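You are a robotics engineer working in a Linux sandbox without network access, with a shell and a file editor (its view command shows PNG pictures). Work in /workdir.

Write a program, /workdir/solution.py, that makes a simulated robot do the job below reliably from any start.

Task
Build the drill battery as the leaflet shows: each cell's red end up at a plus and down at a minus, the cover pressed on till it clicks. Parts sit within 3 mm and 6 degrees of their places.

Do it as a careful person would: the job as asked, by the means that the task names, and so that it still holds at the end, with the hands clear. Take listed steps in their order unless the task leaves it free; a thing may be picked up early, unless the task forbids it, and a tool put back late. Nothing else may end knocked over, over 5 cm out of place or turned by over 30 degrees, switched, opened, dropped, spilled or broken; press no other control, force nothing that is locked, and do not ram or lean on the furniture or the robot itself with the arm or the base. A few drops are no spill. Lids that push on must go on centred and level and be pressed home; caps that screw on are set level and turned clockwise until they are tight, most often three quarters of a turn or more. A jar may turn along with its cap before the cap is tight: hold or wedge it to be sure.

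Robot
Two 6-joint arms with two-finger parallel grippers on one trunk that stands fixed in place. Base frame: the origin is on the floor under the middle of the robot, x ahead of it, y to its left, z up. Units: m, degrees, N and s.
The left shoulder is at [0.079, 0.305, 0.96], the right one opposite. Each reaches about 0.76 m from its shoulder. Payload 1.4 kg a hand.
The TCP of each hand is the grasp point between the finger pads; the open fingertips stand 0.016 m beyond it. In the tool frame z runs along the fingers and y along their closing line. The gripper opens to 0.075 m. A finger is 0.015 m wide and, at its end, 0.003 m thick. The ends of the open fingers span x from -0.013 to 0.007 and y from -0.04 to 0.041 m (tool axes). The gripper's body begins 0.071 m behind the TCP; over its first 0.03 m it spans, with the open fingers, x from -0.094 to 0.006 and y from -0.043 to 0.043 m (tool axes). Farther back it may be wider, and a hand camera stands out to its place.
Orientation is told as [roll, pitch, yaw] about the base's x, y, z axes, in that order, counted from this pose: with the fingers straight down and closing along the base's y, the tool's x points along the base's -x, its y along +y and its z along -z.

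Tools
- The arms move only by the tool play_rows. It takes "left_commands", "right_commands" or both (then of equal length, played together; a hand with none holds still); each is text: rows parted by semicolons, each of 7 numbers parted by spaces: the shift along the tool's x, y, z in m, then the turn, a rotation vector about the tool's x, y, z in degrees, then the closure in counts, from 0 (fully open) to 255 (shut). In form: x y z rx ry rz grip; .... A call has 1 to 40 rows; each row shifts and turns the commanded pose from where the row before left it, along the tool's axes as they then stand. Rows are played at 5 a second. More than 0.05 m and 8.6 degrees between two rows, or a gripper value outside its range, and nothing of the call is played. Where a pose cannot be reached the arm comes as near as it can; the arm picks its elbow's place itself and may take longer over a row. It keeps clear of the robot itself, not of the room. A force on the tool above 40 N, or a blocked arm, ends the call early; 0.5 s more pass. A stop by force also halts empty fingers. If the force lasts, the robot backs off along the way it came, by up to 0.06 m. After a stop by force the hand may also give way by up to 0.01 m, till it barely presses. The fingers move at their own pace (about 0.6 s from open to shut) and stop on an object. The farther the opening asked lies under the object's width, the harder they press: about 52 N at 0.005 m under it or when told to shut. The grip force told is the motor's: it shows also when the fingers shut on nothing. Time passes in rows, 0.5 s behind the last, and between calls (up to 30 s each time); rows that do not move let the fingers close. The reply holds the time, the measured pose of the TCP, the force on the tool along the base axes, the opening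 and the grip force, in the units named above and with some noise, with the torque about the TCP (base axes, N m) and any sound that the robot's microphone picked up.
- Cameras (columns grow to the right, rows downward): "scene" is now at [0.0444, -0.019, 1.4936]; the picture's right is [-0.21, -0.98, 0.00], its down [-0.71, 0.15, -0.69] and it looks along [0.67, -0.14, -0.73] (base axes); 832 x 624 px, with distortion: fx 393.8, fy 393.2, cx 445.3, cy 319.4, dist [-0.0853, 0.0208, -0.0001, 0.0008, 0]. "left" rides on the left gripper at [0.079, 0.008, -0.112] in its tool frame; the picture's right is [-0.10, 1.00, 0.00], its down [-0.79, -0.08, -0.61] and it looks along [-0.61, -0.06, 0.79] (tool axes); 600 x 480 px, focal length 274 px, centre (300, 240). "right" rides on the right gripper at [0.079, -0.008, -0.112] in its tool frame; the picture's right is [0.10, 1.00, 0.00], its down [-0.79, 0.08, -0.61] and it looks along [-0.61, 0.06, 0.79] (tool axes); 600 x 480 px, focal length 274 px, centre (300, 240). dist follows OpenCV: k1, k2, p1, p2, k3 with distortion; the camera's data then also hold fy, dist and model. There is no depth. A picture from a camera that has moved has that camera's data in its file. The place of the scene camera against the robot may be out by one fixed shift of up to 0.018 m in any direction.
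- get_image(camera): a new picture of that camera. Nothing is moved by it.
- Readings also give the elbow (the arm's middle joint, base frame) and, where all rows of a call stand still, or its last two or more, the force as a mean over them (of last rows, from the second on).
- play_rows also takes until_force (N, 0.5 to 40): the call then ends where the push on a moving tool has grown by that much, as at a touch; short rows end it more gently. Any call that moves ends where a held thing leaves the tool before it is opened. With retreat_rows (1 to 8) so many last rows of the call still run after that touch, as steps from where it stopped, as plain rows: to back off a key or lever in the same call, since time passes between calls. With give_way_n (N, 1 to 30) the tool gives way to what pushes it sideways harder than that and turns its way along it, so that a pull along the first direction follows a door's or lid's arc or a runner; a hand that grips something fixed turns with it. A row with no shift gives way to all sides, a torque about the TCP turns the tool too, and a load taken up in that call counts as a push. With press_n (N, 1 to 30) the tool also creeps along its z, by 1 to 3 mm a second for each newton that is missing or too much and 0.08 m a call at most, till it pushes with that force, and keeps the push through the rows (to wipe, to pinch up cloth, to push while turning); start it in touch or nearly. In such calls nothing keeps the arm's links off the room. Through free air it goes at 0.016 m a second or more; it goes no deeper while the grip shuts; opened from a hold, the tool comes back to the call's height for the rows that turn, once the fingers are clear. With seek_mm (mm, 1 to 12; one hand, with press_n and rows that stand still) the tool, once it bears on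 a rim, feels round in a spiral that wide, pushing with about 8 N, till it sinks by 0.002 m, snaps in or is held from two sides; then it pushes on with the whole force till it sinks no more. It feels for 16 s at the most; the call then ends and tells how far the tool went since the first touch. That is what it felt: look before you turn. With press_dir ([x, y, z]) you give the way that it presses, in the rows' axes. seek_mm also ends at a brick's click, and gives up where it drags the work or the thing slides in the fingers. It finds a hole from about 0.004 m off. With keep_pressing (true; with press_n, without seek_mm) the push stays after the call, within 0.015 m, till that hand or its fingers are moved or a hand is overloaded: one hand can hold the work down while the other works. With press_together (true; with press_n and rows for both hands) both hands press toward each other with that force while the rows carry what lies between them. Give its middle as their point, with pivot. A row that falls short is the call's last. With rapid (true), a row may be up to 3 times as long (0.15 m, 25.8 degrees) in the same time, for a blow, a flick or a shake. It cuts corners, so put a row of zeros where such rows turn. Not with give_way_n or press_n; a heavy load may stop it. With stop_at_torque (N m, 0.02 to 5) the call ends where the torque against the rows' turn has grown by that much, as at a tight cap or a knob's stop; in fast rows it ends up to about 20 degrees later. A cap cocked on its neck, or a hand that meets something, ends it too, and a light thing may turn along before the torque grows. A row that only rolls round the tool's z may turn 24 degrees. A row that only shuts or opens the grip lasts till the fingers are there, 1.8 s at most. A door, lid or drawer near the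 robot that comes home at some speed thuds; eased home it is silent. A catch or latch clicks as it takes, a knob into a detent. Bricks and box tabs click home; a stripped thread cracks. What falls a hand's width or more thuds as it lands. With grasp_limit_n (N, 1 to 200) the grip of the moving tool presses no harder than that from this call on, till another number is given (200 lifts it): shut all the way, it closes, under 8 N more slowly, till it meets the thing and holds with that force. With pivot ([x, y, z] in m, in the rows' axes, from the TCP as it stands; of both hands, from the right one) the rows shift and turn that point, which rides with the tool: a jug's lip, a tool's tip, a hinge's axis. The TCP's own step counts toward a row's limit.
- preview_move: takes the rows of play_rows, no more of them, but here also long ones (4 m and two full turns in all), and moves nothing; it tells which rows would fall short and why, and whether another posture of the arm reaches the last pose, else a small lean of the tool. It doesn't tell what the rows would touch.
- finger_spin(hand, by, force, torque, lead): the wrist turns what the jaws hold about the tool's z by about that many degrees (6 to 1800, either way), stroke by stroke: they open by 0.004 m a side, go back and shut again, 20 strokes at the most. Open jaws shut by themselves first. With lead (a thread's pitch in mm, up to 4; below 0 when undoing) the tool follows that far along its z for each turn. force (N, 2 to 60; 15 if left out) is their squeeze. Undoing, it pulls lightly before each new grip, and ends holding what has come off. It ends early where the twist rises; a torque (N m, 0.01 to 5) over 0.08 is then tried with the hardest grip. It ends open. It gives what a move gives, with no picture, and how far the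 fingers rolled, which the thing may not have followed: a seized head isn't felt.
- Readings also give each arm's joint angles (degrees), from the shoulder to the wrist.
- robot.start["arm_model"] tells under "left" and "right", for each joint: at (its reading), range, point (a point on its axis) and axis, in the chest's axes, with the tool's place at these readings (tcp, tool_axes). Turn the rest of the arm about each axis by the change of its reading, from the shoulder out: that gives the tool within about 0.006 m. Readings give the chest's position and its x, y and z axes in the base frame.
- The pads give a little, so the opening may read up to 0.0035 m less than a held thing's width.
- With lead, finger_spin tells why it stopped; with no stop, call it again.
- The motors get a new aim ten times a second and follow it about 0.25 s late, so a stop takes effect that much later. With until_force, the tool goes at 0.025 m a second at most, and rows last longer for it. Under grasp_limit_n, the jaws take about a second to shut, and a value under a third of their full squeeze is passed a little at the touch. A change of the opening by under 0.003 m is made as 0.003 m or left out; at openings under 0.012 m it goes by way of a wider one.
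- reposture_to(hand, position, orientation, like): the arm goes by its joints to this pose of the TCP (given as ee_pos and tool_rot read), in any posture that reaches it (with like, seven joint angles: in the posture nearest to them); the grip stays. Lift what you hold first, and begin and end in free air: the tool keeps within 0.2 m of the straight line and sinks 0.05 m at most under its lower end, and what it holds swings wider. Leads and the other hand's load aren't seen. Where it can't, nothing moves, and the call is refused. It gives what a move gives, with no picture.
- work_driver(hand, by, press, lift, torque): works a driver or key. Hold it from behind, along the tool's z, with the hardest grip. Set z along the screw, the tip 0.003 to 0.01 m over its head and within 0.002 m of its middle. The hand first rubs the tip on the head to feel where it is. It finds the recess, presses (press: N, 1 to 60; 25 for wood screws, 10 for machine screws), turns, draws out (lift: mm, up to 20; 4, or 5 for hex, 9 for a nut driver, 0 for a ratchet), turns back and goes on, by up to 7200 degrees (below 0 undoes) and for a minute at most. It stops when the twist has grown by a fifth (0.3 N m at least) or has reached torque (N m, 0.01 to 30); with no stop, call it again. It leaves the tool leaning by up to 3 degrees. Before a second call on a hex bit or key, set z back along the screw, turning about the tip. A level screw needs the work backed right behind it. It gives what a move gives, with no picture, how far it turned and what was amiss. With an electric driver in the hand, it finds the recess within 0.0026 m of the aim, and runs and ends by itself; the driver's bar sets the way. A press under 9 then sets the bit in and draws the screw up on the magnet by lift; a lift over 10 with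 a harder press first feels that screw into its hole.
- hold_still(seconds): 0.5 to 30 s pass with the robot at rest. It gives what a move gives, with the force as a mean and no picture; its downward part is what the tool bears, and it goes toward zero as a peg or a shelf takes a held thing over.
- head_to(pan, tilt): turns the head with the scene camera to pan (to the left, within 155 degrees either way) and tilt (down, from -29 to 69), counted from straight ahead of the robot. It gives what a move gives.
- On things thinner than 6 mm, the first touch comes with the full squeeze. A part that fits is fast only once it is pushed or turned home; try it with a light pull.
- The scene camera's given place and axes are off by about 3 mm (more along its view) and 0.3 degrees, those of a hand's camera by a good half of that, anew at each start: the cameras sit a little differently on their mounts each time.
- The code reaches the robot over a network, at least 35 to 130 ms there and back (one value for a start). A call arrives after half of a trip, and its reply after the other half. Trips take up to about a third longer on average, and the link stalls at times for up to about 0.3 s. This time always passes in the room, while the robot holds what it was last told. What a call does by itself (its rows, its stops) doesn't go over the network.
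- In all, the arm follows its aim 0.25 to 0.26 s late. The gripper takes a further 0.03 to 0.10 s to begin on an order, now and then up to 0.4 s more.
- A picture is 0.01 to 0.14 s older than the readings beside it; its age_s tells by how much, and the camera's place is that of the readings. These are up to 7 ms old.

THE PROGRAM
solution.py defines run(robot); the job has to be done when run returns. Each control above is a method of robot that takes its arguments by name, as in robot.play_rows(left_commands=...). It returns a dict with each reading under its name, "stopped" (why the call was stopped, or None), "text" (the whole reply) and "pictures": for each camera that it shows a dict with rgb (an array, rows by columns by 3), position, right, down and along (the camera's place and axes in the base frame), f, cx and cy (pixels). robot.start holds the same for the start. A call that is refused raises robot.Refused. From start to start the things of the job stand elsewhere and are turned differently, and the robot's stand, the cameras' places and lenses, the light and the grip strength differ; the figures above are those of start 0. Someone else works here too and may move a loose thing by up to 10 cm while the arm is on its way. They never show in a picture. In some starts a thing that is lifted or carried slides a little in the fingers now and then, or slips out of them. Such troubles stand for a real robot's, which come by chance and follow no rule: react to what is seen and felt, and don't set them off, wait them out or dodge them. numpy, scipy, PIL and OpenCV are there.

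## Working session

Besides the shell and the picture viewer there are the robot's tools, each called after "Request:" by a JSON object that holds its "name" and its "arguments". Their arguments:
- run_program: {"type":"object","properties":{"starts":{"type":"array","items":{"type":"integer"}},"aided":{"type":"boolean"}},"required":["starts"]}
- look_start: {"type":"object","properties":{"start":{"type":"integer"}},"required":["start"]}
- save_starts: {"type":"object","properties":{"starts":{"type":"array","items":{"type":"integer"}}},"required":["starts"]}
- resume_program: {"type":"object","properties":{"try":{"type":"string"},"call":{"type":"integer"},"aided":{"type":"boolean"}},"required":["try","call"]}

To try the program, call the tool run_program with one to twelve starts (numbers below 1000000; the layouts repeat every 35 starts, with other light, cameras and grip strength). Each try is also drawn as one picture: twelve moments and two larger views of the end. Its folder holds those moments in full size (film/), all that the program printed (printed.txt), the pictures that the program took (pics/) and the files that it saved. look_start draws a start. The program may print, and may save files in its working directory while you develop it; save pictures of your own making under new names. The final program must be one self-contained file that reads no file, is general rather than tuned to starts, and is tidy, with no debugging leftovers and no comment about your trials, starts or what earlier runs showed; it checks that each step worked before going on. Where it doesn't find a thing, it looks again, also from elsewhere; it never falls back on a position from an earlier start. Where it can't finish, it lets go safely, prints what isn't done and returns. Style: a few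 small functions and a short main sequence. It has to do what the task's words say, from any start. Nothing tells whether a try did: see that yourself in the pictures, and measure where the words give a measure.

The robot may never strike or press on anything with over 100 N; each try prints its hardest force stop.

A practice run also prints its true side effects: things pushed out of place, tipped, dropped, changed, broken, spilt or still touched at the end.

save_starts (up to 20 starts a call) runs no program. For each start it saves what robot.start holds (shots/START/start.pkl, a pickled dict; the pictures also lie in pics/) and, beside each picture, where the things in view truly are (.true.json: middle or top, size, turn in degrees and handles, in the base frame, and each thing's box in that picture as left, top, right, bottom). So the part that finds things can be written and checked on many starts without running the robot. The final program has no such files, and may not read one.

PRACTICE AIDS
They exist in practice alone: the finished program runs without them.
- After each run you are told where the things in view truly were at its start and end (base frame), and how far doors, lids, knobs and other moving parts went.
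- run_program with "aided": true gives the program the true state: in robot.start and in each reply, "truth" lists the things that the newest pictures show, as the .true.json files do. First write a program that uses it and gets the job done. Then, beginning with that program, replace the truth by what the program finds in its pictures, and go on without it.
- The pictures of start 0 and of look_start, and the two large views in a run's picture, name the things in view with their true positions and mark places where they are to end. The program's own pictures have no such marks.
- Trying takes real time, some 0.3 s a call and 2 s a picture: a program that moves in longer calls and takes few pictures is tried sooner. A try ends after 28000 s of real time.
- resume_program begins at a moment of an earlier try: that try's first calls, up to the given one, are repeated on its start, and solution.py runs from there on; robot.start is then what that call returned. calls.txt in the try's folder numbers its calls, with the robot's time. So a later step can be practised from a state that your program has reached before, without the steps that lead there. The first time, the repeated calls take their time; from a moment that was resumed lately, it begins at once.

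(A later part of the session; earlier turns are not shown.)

```bash
cd /workdir/runs/003_start0; ls . pics film; cat printed.txt | cut -c1-900 | head -50; cat calls.txt | cut -c1-200 | head
```

```text
.:
calls.txt
film
film.png
log.pkl
pics
printed.txt
solution.py

film:
00_0s.png
01_5s.png
02_5s.png
03_11s.png
04_16s.png
05_16s.png
06_23s.png
07_23s.png
08_29s.png
09_34s.png
10_34s.png
11_34s.png

pics:
000_left.json
000_left.png
000_right.json
000_right.png
000_scene.json
000_scene.png
003_left.json
003_left.png
006_left.json
006_left.png
010_right.json
010_right.png
012_right.json
012_right.png
014_right.json
014_right.png
017_right.json
017_right.png
020_right.json
020_right.png
022_right.json
022_right.png
025_right.json
025_right.png
027_right.json
027_right.png
029_right.json
029_right.png
031_right.json
031_right.png
034_right.json
034_right.png
036_right.json
036_right.png
038_scene.json
038_scene.png
[{'name': 'battery case', 'centre': [0.506, -0.1, 0.771], 'size': [0.154, 0.06, 0.056], 'yaw': 85.0, 'tilt': 0, 'foot_top_z': [0.743, 0.799]}, {'name': 'battery cell', 'centre': [0.534, 0.181, 0.765], 'size': [0.022, 0.022, 0.043], 'yaw': 86.0, 'tilt': 0, 'foot_top_z': [0.744, 0.787]}, {'name': 'battery cell', 'centre': [0.531, 0.126, 0.765], 'size': [0.022, 0.022, 0.043], 'yaw': 86.0, 'tilt': 180, 'foot_top_z': [0.744, 0.787]}]
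left cmd [0.3  0.38 0.99] [0, 0, 0] -> [0.3, 0.382, 0.9819] [0.8, 0.9, 0.8] [0.3, 0.3, -3.1] None [] 1.2 1.8477914333343506
clock: 1.2
left_ee_pos: [0.3, 0.382, 0.9819]
left_tool_rot: [0.8, 0.9, 0.8]
left_contact_force: [0.3, 0.3, -3.1]
left_mean force: [0.22, -0.23, -4.2]
left_wrist_torque: [0.13, -0.11, 0.05]
left_width: 0.075
left_finger_force: 0.1
left_joint angles: [-15.7, 5.8, 0.0, 98.3, 76.7, 91.0, -14.9]
left_elbow: [0.1052, 0.313, 1.2232]
right_ee_pos: [0.291, -0.2678, 0.985]
right_tool_rot: [0.9, -0.6, 0.5]
right_contact_force: [0.0, -1.0, -0.7]
right_mean force: [-0.13, -0.11, -0.4]
right_wrist_torque: [-0.01, 0.01, -0.02]
right_width: 0.075
right_finger_force: 0.0
right_joint angles: [6.3, 0.4, 0.0, 103.0, 76.0, 89.2, 5.8]
right_elbow: [0.0819, -0.2982, 1.224]
left joints allow a turn about the tool's z of: [100.0, -140.0]
chest position: [-0.0001, -0.0, 0.9598]
chest axes: [[1.0, 0.0, 0.0], [0.0, 1.0, 0.0], [0.0, 0.0, 1.0]]
head pan, tilt: [-11.9, 46.7]
dict_keys(['stopped', 'text', 'clock', 'left_ee_pos', 'left_tool_rot', 'left_contact_force', 'left_mean force', 'left_wrist_torque', 'left_width', 'left_finger_force', 'left_joint angles', 'left_elbow', 'right_ee_pos', 'right_tool_rot', 'right_contact_force', 'right_mean force', 'right_wrist_torque', 'right_width', 'right_finger_force', 'right_joint angles', 'right_elbow', "left joints allow a turn about the tool's z of", 'chest position', 'chest axes', 'head pan, tilt', 'truth', 'pictures'])
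left cmd [0.385 0.192 0.85 ] [0, 0, 0] -> [0.3768, 0.1978, 0.8528] [0.8, 1.0, -0.6] [-7.8, 4.0, 0.1] None [] 3.9 4.116382122039795
taken
dict_keys(['stopped', 'text', 'taken', 'truth', 'pictures'])
left cmd [0.455 0.192 0.87 ] [0, 25, 0] -> [0.4417, 0.1898, 0.8595] [0.5, 12.9, 0.4] [-12.8, 2.9, -2.1] None [] 5.2 1.3202950954437256
left cmd [0.3  0.38 0.99] [0, 0, 0] -> [0.2627, 0.381, 0.9604] [0.8, -7.7, 0.4] [5.0, 0.6, 2.4] None [] 8.2 3.6737220287323
right cmd [ 0.411 -0.348  0.86 ] [0, 0, 0] -> [0.4006, -0.3439, 0.8628] [0.5, 1.3, -0.6] [-8.2, 1.9, 0.1] None [] 10.6 3.497246503829956
right cmd [ 0.481 -0.348  0.88 ] [0, 25, 0] -> [0.4556, -0.3486, 0.8733] [0.6, 11.3, 0.0] [-14.9, 0.0, -2.4] None [] 11.8 1.72202467918396
right cmd [ 0.466 -0.1    0.86 ] [0, 0, 0] -> [0.4331, -0.0991, 0.8375] [-0.4, -8.5, 1.0] [10.1, 5.1, -0.6] None [] 14.6 4.381416082382202
right cmd [ 0.446 -0.1    0.8  ] [0, 0, 0] -> [0.433, -0.0971, 0.7983] [1.1, -11.5, 0.5] [0.8, 0.3, 2.9] None [] 16.2 2.159090757369995
right cmd [ 0.466 -0.1    0.86 ] [0, 0, 0] -> [0.4331, -0.0996, 0.8312] [-0.1, -9.2, 0.5] [-0.9, 0.2, -4.9] None [] 17.9 2.5189554691314697
right cmd [ 0.526 -0.1    0.84 ] [0, 30, 0] -> [0.4829, -0.0968, 0.8501] [0.3, 2.1, -0.8] [3.2, 1.5, 1.4] None [] 19.2 1.5250144004821777
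right cmd [ 0.556 -0.1    0.84 ] [0, 35, 0] -> [0.4802, -0.0979, 0.8477] [0.0, 2.8, -0.8] [3.7, 2.2, 1.1] None [] 20.1 1.2669780254364014
right cmd [ 0.596 -0.01   0.88 ] [0, -25, 0] -> [0.4849, -0.0099, 0.882] [-0.7, -52.1, 0.6] [6.4, 5.7, -1.6] None [] 22.7 3.4269211292266846
right cmd [ 0.596 -0.1    0.88 ] [0, -25, 0] -> [0.487, -0.1021, 0.8883] [-1.5, -53.0, 0.1] [6.9, 5.7, -1.6] None [] 24.3 1.7435145378112793
right cmd [ 0.596 -0.19   0.88 ] [0, -25, 0] -> [0.4865, -0.1921, 0.8894] [-0.8, -52.7, -0.5] [7.4, 3.1, -0.9] None [] 25.9 1.5695958137512207
right cmd [ 0.596 -0.19   0.83 ] [0, -20, 0] -> [0.5031, -0.1918, 0.8521] [-0.4, -48.6, -0.5] [-6.8, -1.2, 1.1] None [] 27.4 2.031386613845825
right cmd [ 0.596 -0.1    0.83 ] [0, -20, 0] -> [0.5114, -0.0986, 0.8613] [1.1, -50.7, 0.6] [-8.0, -4.9, 0.7] None [] 29.0 2.2550113201141357
right cmd [ 0.596 -0.01   0.83 ] [0, -20, 0] -> [0.5122, -0.0091, 0.8631] [1.5, -50.6, 0.1] [-7.3, -7.7, 0.5] None [] 30.6 2.4926886558532715
right cmd [ 0.3  -0.3   0.99] [0, 0, 0] -> [0.2599, -0.2347, 0.8562] [1.1, -36.7, -1.9] [3.1, 3.7, 0.6] None [] 33.6 3.5575947761535645
1 1.2 s play_rows
2 3.9 s play_rows
3 4.0 s get_image
4 5.2 s play_rows
5 5.2 s get_image
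6 8.2 s play_rows
7 10.6 s play_rows
8 10.6 s get_image
9 11.8 s play_rows
10 11.8 s get_image
```

```bash
cd /workdir; cat > mont.py <<'E'
import cv2,numpy as np,sys,os
# mont.py out cols scale files...
out,cols,sc=sys.argv[1],int(sys.argv[2]),float(sys.argv[3])
ims=[]
for f in sys.argv[4:]:
    im=cv2.imread(f)
    if 'left' in f or 'right' in f: im=im[::-1,::-1]
    im=cv2.resize(im,None,fx=sc,fy=sc,interpolation=cv2.INTER_CUBIC if sc>1 else cv2.INTER_AREA)
    cv2.putText(im,os.path.basename(f)[:-4],(5,20),0,0.6,(0,255,255),2)
    ims.append(im)
h=max(i.shape[0] for i in ims);w=max(i.shape[1] for i in ims)
ims=[cv2.copyMakeBorder(i,0,h-i.shape[0],0,w-i.shape[1],0) for i in ims]
while len(ims)%cols: ims.append(np.zeros_like(ims[0]))
cv2.imwrite(out,np.vstack([np.hstack(ims[i:i+cols]) for i in range(0,len(ims),cols)]))
E
P=runs/003_start0/pics; python3 mont.py v/a.png 3 1 $P/003_left.png $P/006_left.png $P/010_right.png $P/012_right.png $P/014_right.png $P/017_right.png;  python3 mont.py v/b.png 3 1 $P/020_right.png $P/025_right.png $P/027_right.png $P/031_right.png $P/034_right.png $P/036_right.png
```

```text
(no output)
```

View /workdir/v/a.png

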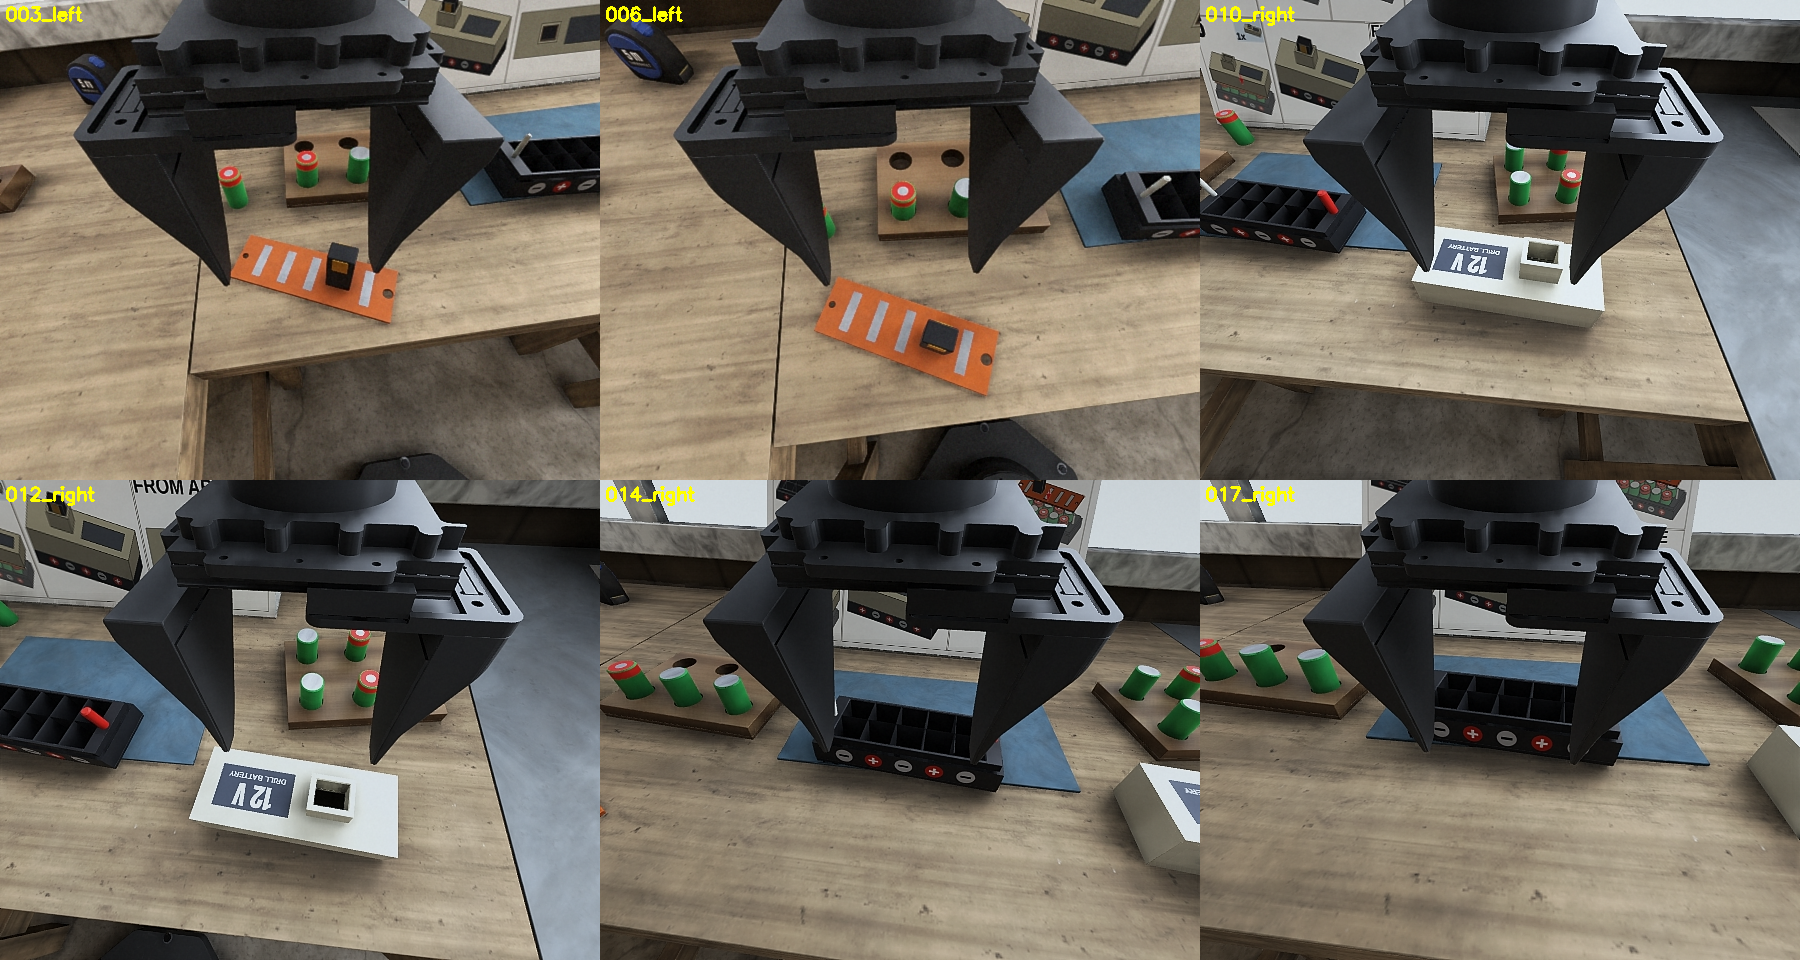

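View /workdir/v/b.png

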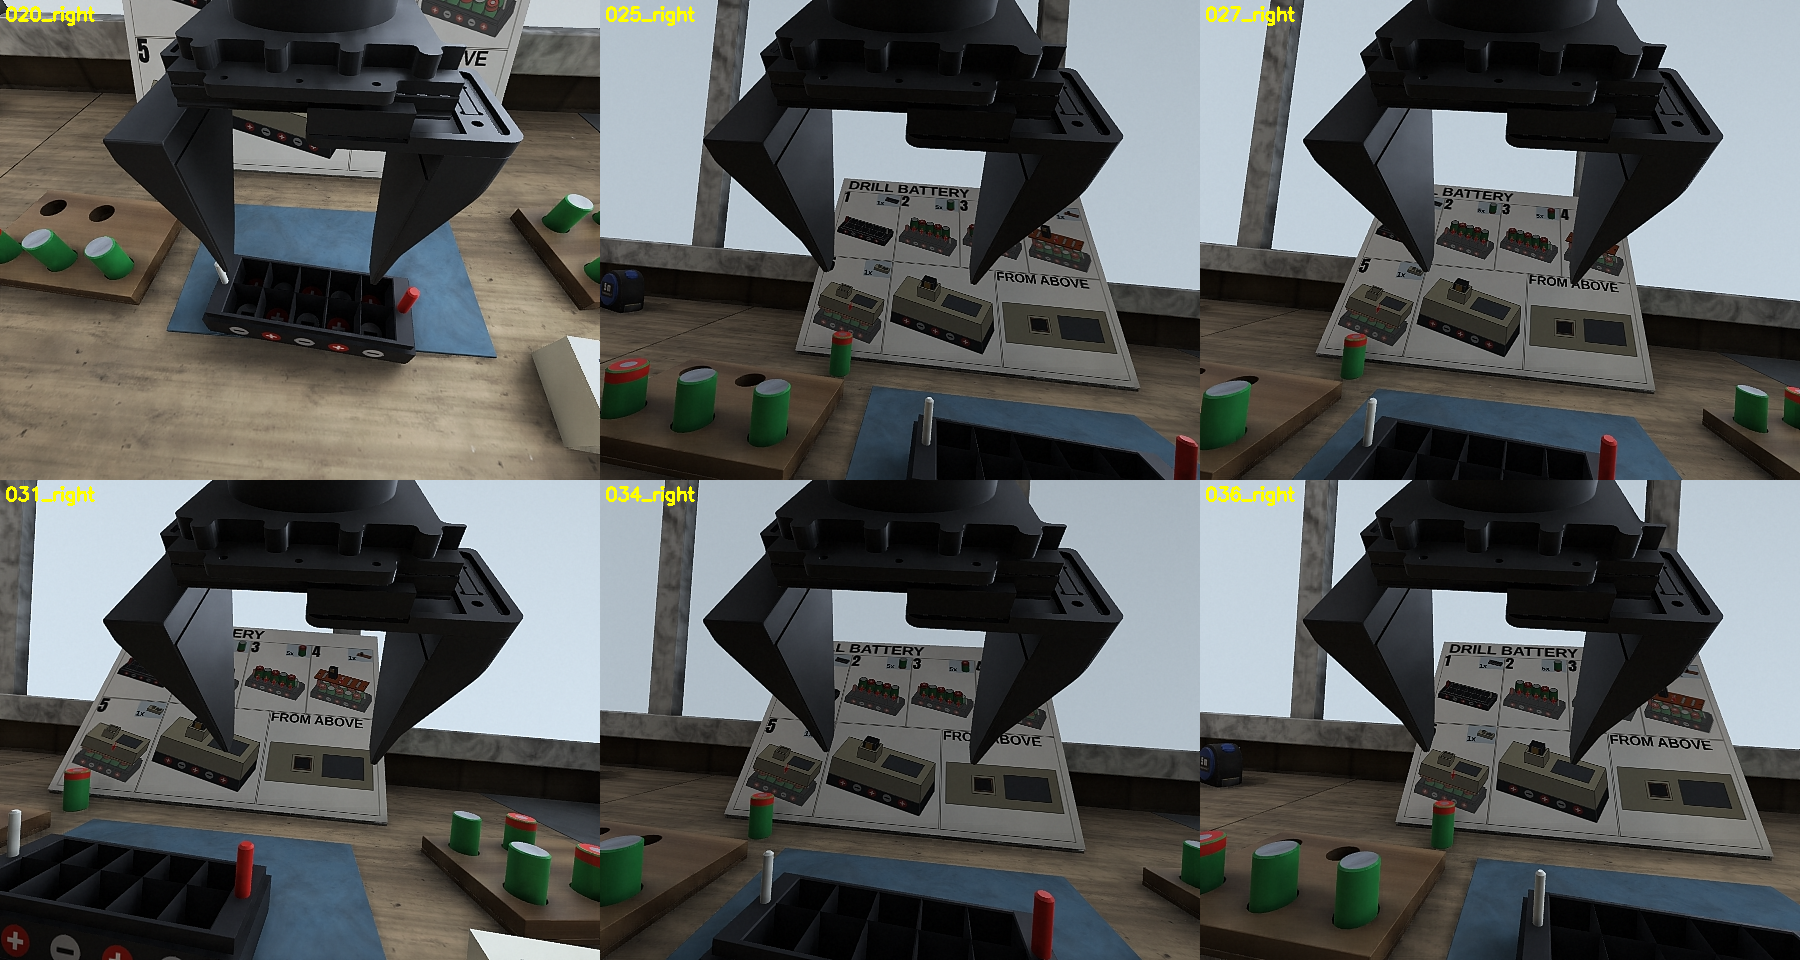

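```bash
cd /workdir; cat > stats.py <<'E'
import json,sys,pickle,numpy as np
for s in range(20):
    T={}
    for c in ['scene','left','right']:
        for t in json.load(open(f'shots/{s}/pics/000_{c}.true.json'))['things']:
            T[(t['name'],tuple(t['centre']))]=t
    T=list(T.values())
    g=lambda n:[(t['centre'][0],t['centre'][1],int(t['yaw'])) for t in T if t['name']==n]
    cells=[t for t in T if t['name']=='battery cell']
    d=[min(np.hypot(t['centre'][0]-.06,t['centre'][1]-y) for y in(.3,-.3)) for t in cells]
    print(s,'case',g('battery case'),'board',g('link board'),'cover',g('battery cover'),'up/down/other',sum(t['tilt']==0 for t in cells),sum(t['tilt']==180 for t in cells),sum(t['tilt'] not in(0,180) for t in cells),'maxr %.3f'%max(d), 'z',{t['foot_top_z'][0] for t in cells})
E
python3 stats.py
cat > kin0.py <<'E'
import pickle,numpy as np
from scipy.spatial.transform import Rotation as Rot
np.set_printoptions(precision=4,suppress=True)
for s in (0,2,4,6):
  st=pickle.load(open(f'shots/{s}/start.pkl','rb'))
  for side in('left','right'):
    m=st['arm_model'][side]
    P=np.array(m['point']);A=np.array(m['axis']);tcp=np.array(m['tcp']);R=np.array(m['tool_axes']).T
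    q0=np.array([0,0,0,90,90,90,0.])
    for i in range(7):
        if not A[i].any():continue
        r=Rot.from_rotvec(A[i]/np.linalg.norm(A[i])*np.radians(q0[i]-m['at'][i])).as_matrix()
        P[i+1:]=(P[i+1:]-P[i])@r.T+P[i];A[i+1:]=A[i+1:]@r.T;tcp=r@(tcp-P[i])+P[i];R=r@R
    if s==0: print(P,A)
    print(s,side,tcp,R.ravel())
E
python3 kin0.py
```

```text
0 case [(0.506, -0.1, 85)] board [(0.425, 0.192, 65)] cover [(0.451, -0.348, 85)] up/down/other 4 4 0 maxr 0.644 z {0.744, 0.74}
1 case [(0.46, -0.039, -61)] board [(0.364, 0.25, 68)] cover [(0.375, -0.269, 65)] up/down/other 5 5 0 maxr 0.630 z {0.744, 0.74}
2 case [(0.536, 0.049, -137)] board [(0.373, 0.088, 99)] cover [(0.373, -0.137, 120)] up/down/other 5 5 0 maxr 0.605 z {0.74, 0.744}
3 case [(0.584, -0.016, 111)] board [(0.427, 0.064, 80)] cover [(0.42, -0.153, -95)] up/down/other 5 4 0 maxr 0.685 z {0.74, 0.744}
4 case [(0.431, -0.091, -26)] board [(0.354, 0.186, 109)] cover [(0.374, -0.28, -96)] up/down/other 5 5 0 maxr 0.625 z {0.74, 0.744}
5 case [(0.399, -0.048, -69)] board [(0.265, 0.15, 120)] cover [(0.299, -0.314, -79)] up/down/other 5 5 0 maxr 0.561 z {0.74, 0.744}
6 case [(0.404, -0.006, 71)] board [(0.37, 0.203, -77)] cover [(0.393, -0.242, -90)] up/down/other 5 5 0 maxr 0.559 z {0.74, 0.744}
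7 case [(0.491, 0.067, -70)] board [(0.33, 0.172, 111)] cover [(0.318, -0.158, -81)] up/down/other 5 5 0 maxr 0.608 z {0.74, 0.744}
8 case [(0.447, -0.089, -128)] board [(0.365, 0.084, -81)] cover [(0.373, -0.357, -93)] up/down/other 5 5 0 maxr 0.565 z {0.74, 0.744}
9 case [(0.508, 0.038, 50)] board [(0.373, 0.295, 94)] cover [(0.362, -0.102, -90)] up/down/other 5 5 0 maxr 0.569 z {0.744, 0.74}
10 case [(0.492, 0.082, 6)] board [(0.421, 0.223, -86)] cover [(0.412, -0.081, -97)] up/down/other 5 5 0 maxr 0.596 z {0.74, 0.744}
11 case [(0.573, -0.105, -177)] board [(0.427, 0.22, -95)] cover [(0.406, -0.147, 99)] up/down/other 5 5 0 maxr 0.636 z {0.74, 0.744}
12 case [(0.446, -0.071, -13)] board [(0.381, 0.157, -78)] cover [(0.355, -0.233, 90)] up/down/other 5 5 0 maxr 0.591 z {0.74, 0.744}
13 case [(0.538, 0.068, -112)] board [(0.382, 0.185, 69)] cover [(0.361, -0.067, 76)] up/down/other 5 5 0 maxr 0.559 z {0.74, 0.744}
14 case [(0.433, -0.066, -118)] board [(0.283, -0.146, -75)] cover [(0.274, -0.349, -93)] up/down/other 4 5 0 maxr 0.428 z {0.74, 0.744}
15 case [(0.409, 0.051, 124)] board [(0.254, 0.098, -86)] cover [(0.287, -0.139, -78)] up/down/other 5 5 0 maxr 0.479 z {0.74, 0.744}
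16 case [(0.517, 0.071, 102)] board [(0.365, 0.152, -74)] cover [(0.384, -0.178, -84)] up/down/other 5 5 0 maxr 0.606 z {0.74, 0.744}
17 case [(0.537, 0.024, -164)] board [(0.421, 0.245, 77)] cover [(0.418, -0.164, -99)] up/down/other 5 5 0 maxr 0.725 z {0.74, 0.744}
18 case [(0.384, -0.053, -85)] board [(0.256, 0.268, 92)] cover [(0.271, -0.092, 111)] up/down/other 5 5 0 maxr 0.443 z {0.74, 0.744}
19 case [(0.541, -0.089, 78)] board [(0.379, -0.021, 71)] cover [(0.367, -0.328, -95)] up/down/other 5 4 0 maxr 0.642 z {0.74, 0.744}
[[ 0.06    0.3    -0.0409]
 [ 0.08    0.3     0.    ]
 [ 0.08    0.3     0.    ]
 [ 0.08    0.3     0.264 ]
 [ 0.325   0.3     0.324 ]
 [ 0.3645  0.3001  0.25  ]
 [ 0.325   0.3     0.2146]] [[ 0.      0.     -1.    ]
 [ 0.      1.      0.    ]
 [ 0.      0.      0.    ]
 [ 0.      1.     -0.    ]
 [ 0.      1.     -0.    ]
 [ 1.      0.     -0.    ]
 [ 0.0001 -0.0001  1.    ]]
0 left [0.281  0.3    0.0837] [-1.     -0.0001 -0.0001 -0.      1.      0.0001  0.      0.0001 -1.    ]
[[ 0.06   -0.3    -0.0409]
 [ 0.08   -0.3     0.    ]
 [ 0.08   -0.3     0.    ]
 [ 0.08   -0.3     0.264 ]
 [ 0.325  -0.3     0.324 ]
 [ 0.3645 -0.3     0.25  ]
 [ 0.325  -0.3     0.2147]] [[ 0.      0.      1.    ]
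 [-0.      1.      0.    ]
 [ 0.      0.      0.    ]
 [-0.      1.     -0.    ]
 [-0.      1.     -0.    ]
 [-1.0001 -0.      0.    ]
 [-0.0001 -0.     -1.    ]]
0 right [ 0.281  -0.3     0.0837] [-1.      0.     -0.0001  0.0001  1.     -0.     -0.     -0.     -1.    ]
2 left [0.2809 0.3    0.0836] [-1.     -0.0002 -0.0002 -0.0001  1.     -0.      0.0002 -0.0001 -1.    ]
2 right [ 0.281  -0.3     0.0837] [-1.      0.0001  0.0001  0.      1.     -0.     -0.0001  0.     -1.    ]
4 left [0.281  0.3    0.0837] [-1.      0.0001  0.0001  0.0001  1.      0.0001 -0.0001  0.0001 -1.    ]
4 right [ 0.281  -0.2999  0.0837] [-1.     -0.0001 -0.     -0.      1.     -0.      0.     -0.     -1.    ]
6 left [0.281  0.3    0.0837] [-1.      0.0001  0.0002  0.0001  1.     -0.     -0.0002 -0.     -1.    ]
6 right [ 0.2811 -0.3     0.0838] [-1.      0.0001  0.0001  0.0001  1.      0.0001 -0.0001  0.0001 -1.    ]
```

```bash
cd /workdir; python3 -c "
import cv2,numpy as np,pickle
def g(s,b,k):
    im=pickle.load(open(f'shots/{s}/start.pkl','rb'))['pictures']['scene']['rgb'][:,:,::-1]
    return cv2.resize(im[b[1]:b[3],b[0]:b[2]],None,fx=k,fy=k,interpolation=cv2.INTER_CUBIC)
a=cv2.imread('runs/003_start0/pics/036_right.png')[::-1,::-1]
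a=cv2.resize(a[150:390,190:590],None,fx=4,fy=4,interpolation=cv2.INTER_CUBIC)
cv2.imwrite('v/a.png',np.clip(a*1.6,0,255))
"
```

```text
[ WARN:0@0.084] global loadsave.cpp:1063 imwrite_ Unsupported depth image for selected encoder is fallbacked to CV_8U.
```

View /workdir/v/a.png

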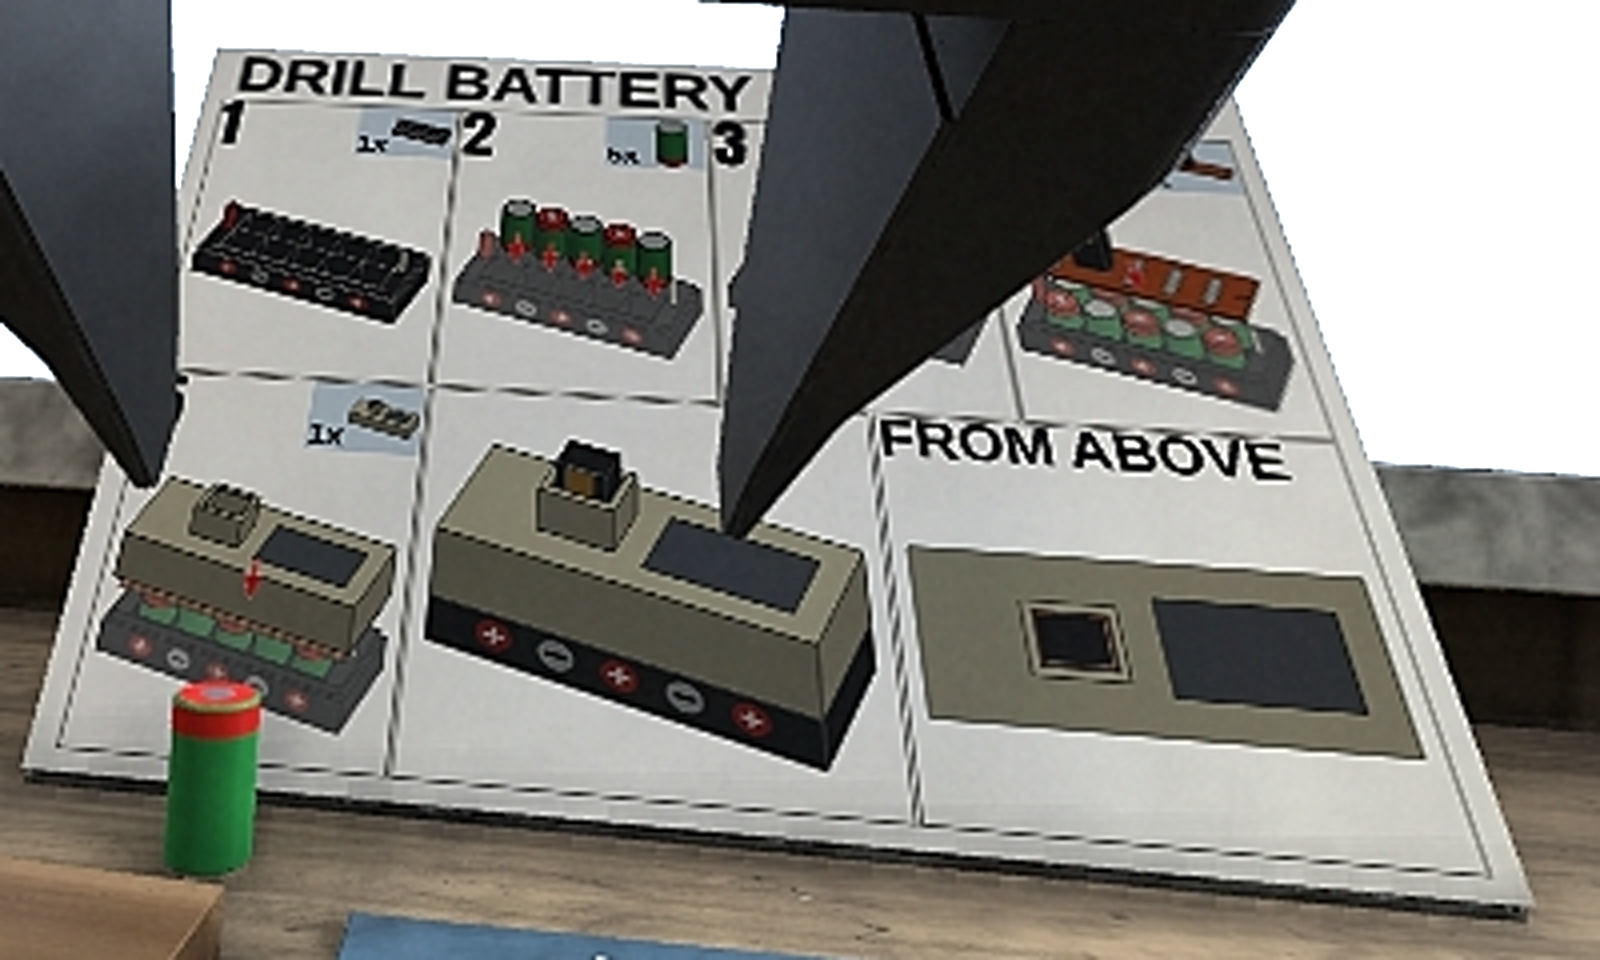

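```bash
cd /workdir; mkdir -p src; cat > src/kin.py <<'E'
import numpy as np, cv2, pickle, time
from scipy.spatial.transform import Rotation as Rot
np.set_printoptions(precision=4,suppress=True,linewidth=160)
R0=np.diag([-1.,1,-1])
def rot(rpy): return Rot.from_euler('xyz',rpy,degrees=True).as_matrix()@R0
def rpy(R): return Rot.from_matrix(R@R0).as_euler('xyz',degrees=True)
def turn(ax,a): return Rot.from_euler(ax,a,degrees=True).as_matrix()
def pose(p,R):
    T=np.eye(4);T[:3,:3]=R;T[:3,3]=p;return T
def hand(p,heading,tilt): return pose(p,turn('z',heading)@turn('y',-tilt)@R0)
SG={'left':1,'right':-1}
LO=np.array([-148,-88,2,-88,2,-118.]);HI=np.array([173,118,175,88,178,118.])
def fk(side,q):
    s=SG[side];A=turn('z',-s*q[0]);B=turn('y',q[1]+q[2]+q[3]-180)
    W=np.array([.02,0,0])+turn('y',q[1])@[0,0,.264]+turn('y',q[1]+q[2]-90)@[.245,0,.06]+B@[0,0,-.074]
    R=A@B@turn('x',s*(q[4]-90))@turn('z',s*q[5])@R0
    return pose(np.array([.06,.3*s,.96])+A@W+R@[.044,0,.1663],R)
def ik(side,T):
    s=SG[side];R=T[:3,:3]
    W=T[:3,3]-R@[.044,0,.1663]-[.06,.3*s,.96]
    az=np.degrees(np.arctan2(W[1],W[0]))
    ph,a,b=Rot.from_matrix(turn('z',-az)@R@R0).as_euler('YXZ',degrees=True)
    x=np.hypot(W[0],W[1])-.02+.074*np.sin(np.radians(ph));z=W[2]+.074*np.cos(np.radians(ph))
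    l1,l2=.264,np.hypot(.245,.06)
    c=(x*x+z*z-l1*l1-l2*l2)/(2*l1*l2)
    if abs(c)>1: return None
    bend=np.arccos(c)
    q2=np.degrees(np.arctan2(x,z)-np.arctan2(l2*np.sin(bend),l1+l2*np.cos(bend)))
    q3=np.degrees(bend+np.arctan2(.06,.245))
    return np.array([-s*az,q2,q3,ph+180-q2-q3,90+s*a,s*b])
def interp(A,B,step=0.04,ang=8):
    rv=Rot.from_matrix(A[:3,:3].T@B[:3,:3]).as_rotvec()
    n=int(max(1,np.ceil(np.linalg.norm(A[:3,3]-B[:3,3])/step),np.ceil(np.degrees(np.linalg.norm(rv))/ang)))
    return [pose(A[:3,3]+(B[:3,3]-A[:3,3])*k/n,A[:3,:3]@Rot.from_rotvec(rv*k/n).as_matrix()) for k in range(1,n+1)]
class Arm:
    def __init__(s,robot,side):
        s.r=robot;s.side=side;s.take(robot.start);s.cmd=s.T.copy();s.g=0
    def take(s,r):
        s.last=r;s.T=pose(r[s.side+'_ee_pos'],rot(r[s.side+'_tool_rot']));s.q=np.delete(r[s.side+'_joint angles'],2)
        s.F=np.array(r[s.side+'_contact_force']);s.M=np.array(r[s.side+'_wrist_torque'])
    def rows(s,Ts):
        out=[];C=s.cmd
        for T in Ts:
            D=np.linalg.inv(C)@T;C=T
            out.append(' '.join('%.6f'%v for v in [*D[:3,3],*Rot.from_matrix(D[:3,:3]).as_rotvec(degrees=True)])+' %d'%s.g)
        return ';'.join(out)
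    def play(s,Ts,**kw):
        r=s.r.play_rows(**{s.side+'_commands':s.rows(Ts)},**kw)
        s.cmd=Ts[-1].copy();s.take(r);return r
    def go(s,T,**kw):
        assert ik(s.side,T) is not None
        return s.play(interp(s.cmd,T),**kw)
    def show(s,tag=''):
        D=s.T[:3,3]-s.cmd[:3,3]
        print(tag,'t',s.last['clock'],'err mm',np.round(D*1000,1),'dq',np.round(ik(s.side,s.T)-ik(s.side,s.cmd),2),'F',s.F,'M',s.M,s.last['stopped'] or '')
E
cat src/kin.py > solution.py; cat >> solution.py <<'E'
def run(robot):
    A=Arm(robot,'right')
    print(A.q,ik('right',A.T),fk('right',A.q)-A.T)
    r=robot.preview_move(right_commands='0 0 0.01 0 0 0 0');print(r)
    r=robot.preview_move(right_commands='-0.4 0 0.01 0 0 0 0');print(r['text'])
    P=np.array([0.45,-0.10,0.87])
    A.go(hand(P,25,15));A.show('arrive')
    r=robot.hold_still(seconds=2);A.take(r);A.show('held')
    for ax in range(3):
        for d in [2]*5+[-2]*10+[2]*5:
            P[ax]+=d/1000
            A.go(hand(P,25,15));A.show('ax%d %s'%(ax,np.round(A.T[:3,3]*1000,1)))
    T=hand(P,25,15);q=ik('right',T)
    for amp in (2,1.5,3):
        A.go(hand(P+[0.02,0.02,0.01],25,15))
        Ts=[T]+[fk('right',q+amp*k*(-1)**i) for i,k in enumerate(np.linspace(1,0.1,8))]+[T]
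        A.play(Ts);A.show('dither')
E
```

```text
(no output)
```

Request:
{"name": "run_program", "arguments": {"starts": [0]}}

```text
start 0: the program crashed; ended at 51 s after 66 calls; force stops 0; side effects: none; picture: runs/004_start0/film.png
truly, at the start (base frame, m): battery case middle [0.506, -0.1, 0.771], turned 85.0 degrees; battery cell middle [0.534, 0.181, 0.765], turned 86.0 degrees; battery cell middle [0.531, 0.126, 0.765], turned 86.0 degrees; battery cell middle [0.527, 0.071, 0.765], turned 86.0 degrees; battery cell middle [0.53, 0.261, 0.761], turned -23.0 degrees; battery cell middle [0.656, 0.057, 0.761], turned 54.0 degrees; battery cell middle [0.555, -0.353, 0.765], turned 99.0 degrees; battery cell middle [0.614, -0.344, 0.765], turned 99.0 degrees; battery cell middle [0.623, -0.398, 0.765], turned 99.0 degrees; link board middle [0.425, 0.192, 0.765], turned 65.0 degrees; battery cover middle [0.451, -0.348, 0.77], turned 85.0 degrees; small grindstone middle [0.49, 0.625, 0.748], turned -90.0 degrees; hand crank middle [0.59, 0.561, 0.79], turned 90.0 degrees; cell block middle [0.593, -0.403, 0.748], turned -81.0 degrees; cell block middle [0.56, 0.124, 0.748], turned -94.0 degrees; peg block middle [0.59, 0.65, 0.758], turned -90.0 degrees
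truly, at the end (base frame, m): battery case middle [0.506, -0.1, 0.771], turned 85.0 degrees; battery cell middle [0.534, 0.181, 0.765], turned 86.0 degrees; battery cell middle [0.531, 0.126, 0.765], turned 86.0 degrees; battery cell middle [0.527, 0.071, 0.765], turned 86.0 degrees; battery cell middle [0.53, 0.261, 0.761], turned -23.0 degrees; battery cell middle [0.656, 0.057, 0.761], turned 54.0 degrees; link board middle [0.425, 0.192, 0.765], turned 65.0 degrees; battery cover middle [0.451, -0.348, 0.77], turned 85.0 degrees; cell block middle [0.56, 0.124, 0.748], turned -94.0 degrees; leaflet middle [0.785, -0.087, 0.873], turned -90.0 degrees; small grindstone middle [0.49, 0.625, 0.748], turned -90.0 degrees; cell block middle [0.593, -0.403, 0.748], turned -81.0 degrees; hand crank middle [0.59, 0.561, 0.79], turned 90.0 degrees; tool rest middle [0.59, 0.642, 0.786], turned -90.0 degrees; peg block middle [0.59, 0.65, 0.758], turned -90.0 degrees
 -0.05  0.05] 
ax2 [ 448.9 -101.4  870.6] t 41.3 err mm [-1.1 -1.4 -3.4] dq [-0.29  0.28  0.31 -0.1  -0.57 -0.18] F [ 0.5 -0.5 -1. ] M [0.05 0.01 0.03] 
ax2 [ 448.9 -101.3  870.6] t 42.0 err mm [-1.1 -1.3 -1.4] dq [-0.28  0.18  0.    0.3  -0.56 -0.17] F [ 0.7 -0.5 -0.6] M [0.04 0.04 0.02] 
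ax2 [ 448.8 -101.3  870.5] t 42.8 err mm [-1.2 -1.3  0.5] dq [-0.28  0.05 -0.24  0.67 -0.56 -0.17] F [ 1.9 -0.3  1.2] M [0.02 0.07 0.  ] 
ax2 [ 448.8 -101.1  870.5] t 43.6 err mm [-1.2 -1.1  2.5] dq [-0.25 -0.04 -0.55  1.08 -0.56 -0.14] F [ 2.2 -0.3  0.9] M [0.   0.12 0.04] 
ax2 [ 449.  -101.   870.4] t 44.3 err mm [-1.  -1.   4.4] dq [-0.25 -0.1  -0.9   1.48 -0.56 -0.14] F [4.  0.6 2.5] M [0.01 0.16 0.03] 
ax2 [ 449.5 -100.7  869.2] t 45.1 err mm [-0.5 -0.7  5.2] dq [-0.25 -0.21 -0.89  1.39 -0.55 -0.14] F [3.6 2.1 2.5] M [-0.03  0.13  0.02] 
ax2 [ 450.3 -100.4  869.3] t 45.9 err mm [ 0.3 -0.4  7.3] dq [-0.25 -0.43 -1.01  1.42 -0.57 -0.25] F [3.8 1.9 2.4] M [-0.03  0.14  0.06] 
ax2 [ 449.9 -100.2  867.7] t 46.6 err mm [-0.1 -0.2  7.7] dq [-0.21 -0.53 -0.95  1.46 -0.55 -0.2 ] F [3.5 1.4 2.6] M [-0.01  0.15  0.02] 
ax2 [ 450.2 -100.1  867.7] t 47.4 err mm [ 0.2 -0.1  5.7] dq [-0.21 -0.42 -0.64  0.94 -0.55 -0.21] F [1.5 0.8 2.3] M [-0.04  0.16  0.09] 
ax2 [ 450.1 -100.1  867.7] t 48.1 err mm [ 0.1 -0.1  3.7] dq [-0.21 -0.23 -0.5   0.7  -0.55 -0.2 ] F [2.4 0.9 1.1] M [-0.04  0.09  0.01] 
ax2 [ 450.1 -100.1  867.7] t 48.9 err mm [ 0.1 -0.1  1.7] dq [-0.21 -0.11 -0.22  0.31 -0.55 -0.2 ] F [ 1.  -0.6  1. ] M [0.09 0.04 0.05] 
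ax2 [ 450.1 -100.1  867.7] t 49.7 err mm [ 0.1 -0.1 -0.3] dq [-0.21  0.01  0.05 -0.08 -0.55 -0.2 ] F [-1.  -1.   0.2] M [ 0.04 -0.03  0.03] 
ax2 [ 450.1 -100.1  867.8] t 50.4 err mm [ 0.1 -0.1 -2.2] dq [-0.21  0.12  0.32 -0.46 -0.55 -0.2 ] F [-2.  -1.8 -1.7] M [ 0.1  -0.04  0.02] 
Traceback (most recent call last):
  File "solution.py", line 72, in run
    A.play(Ts);A.show('dither')
    ~~~~~~^^^^
  File "solution.py", line 48, in play
    r=s.r.play_rows(**{s.side+'_commands':s.rows(Ts)},**kw)
Refused: row 3 steps farther than a row can; nothing moved
```

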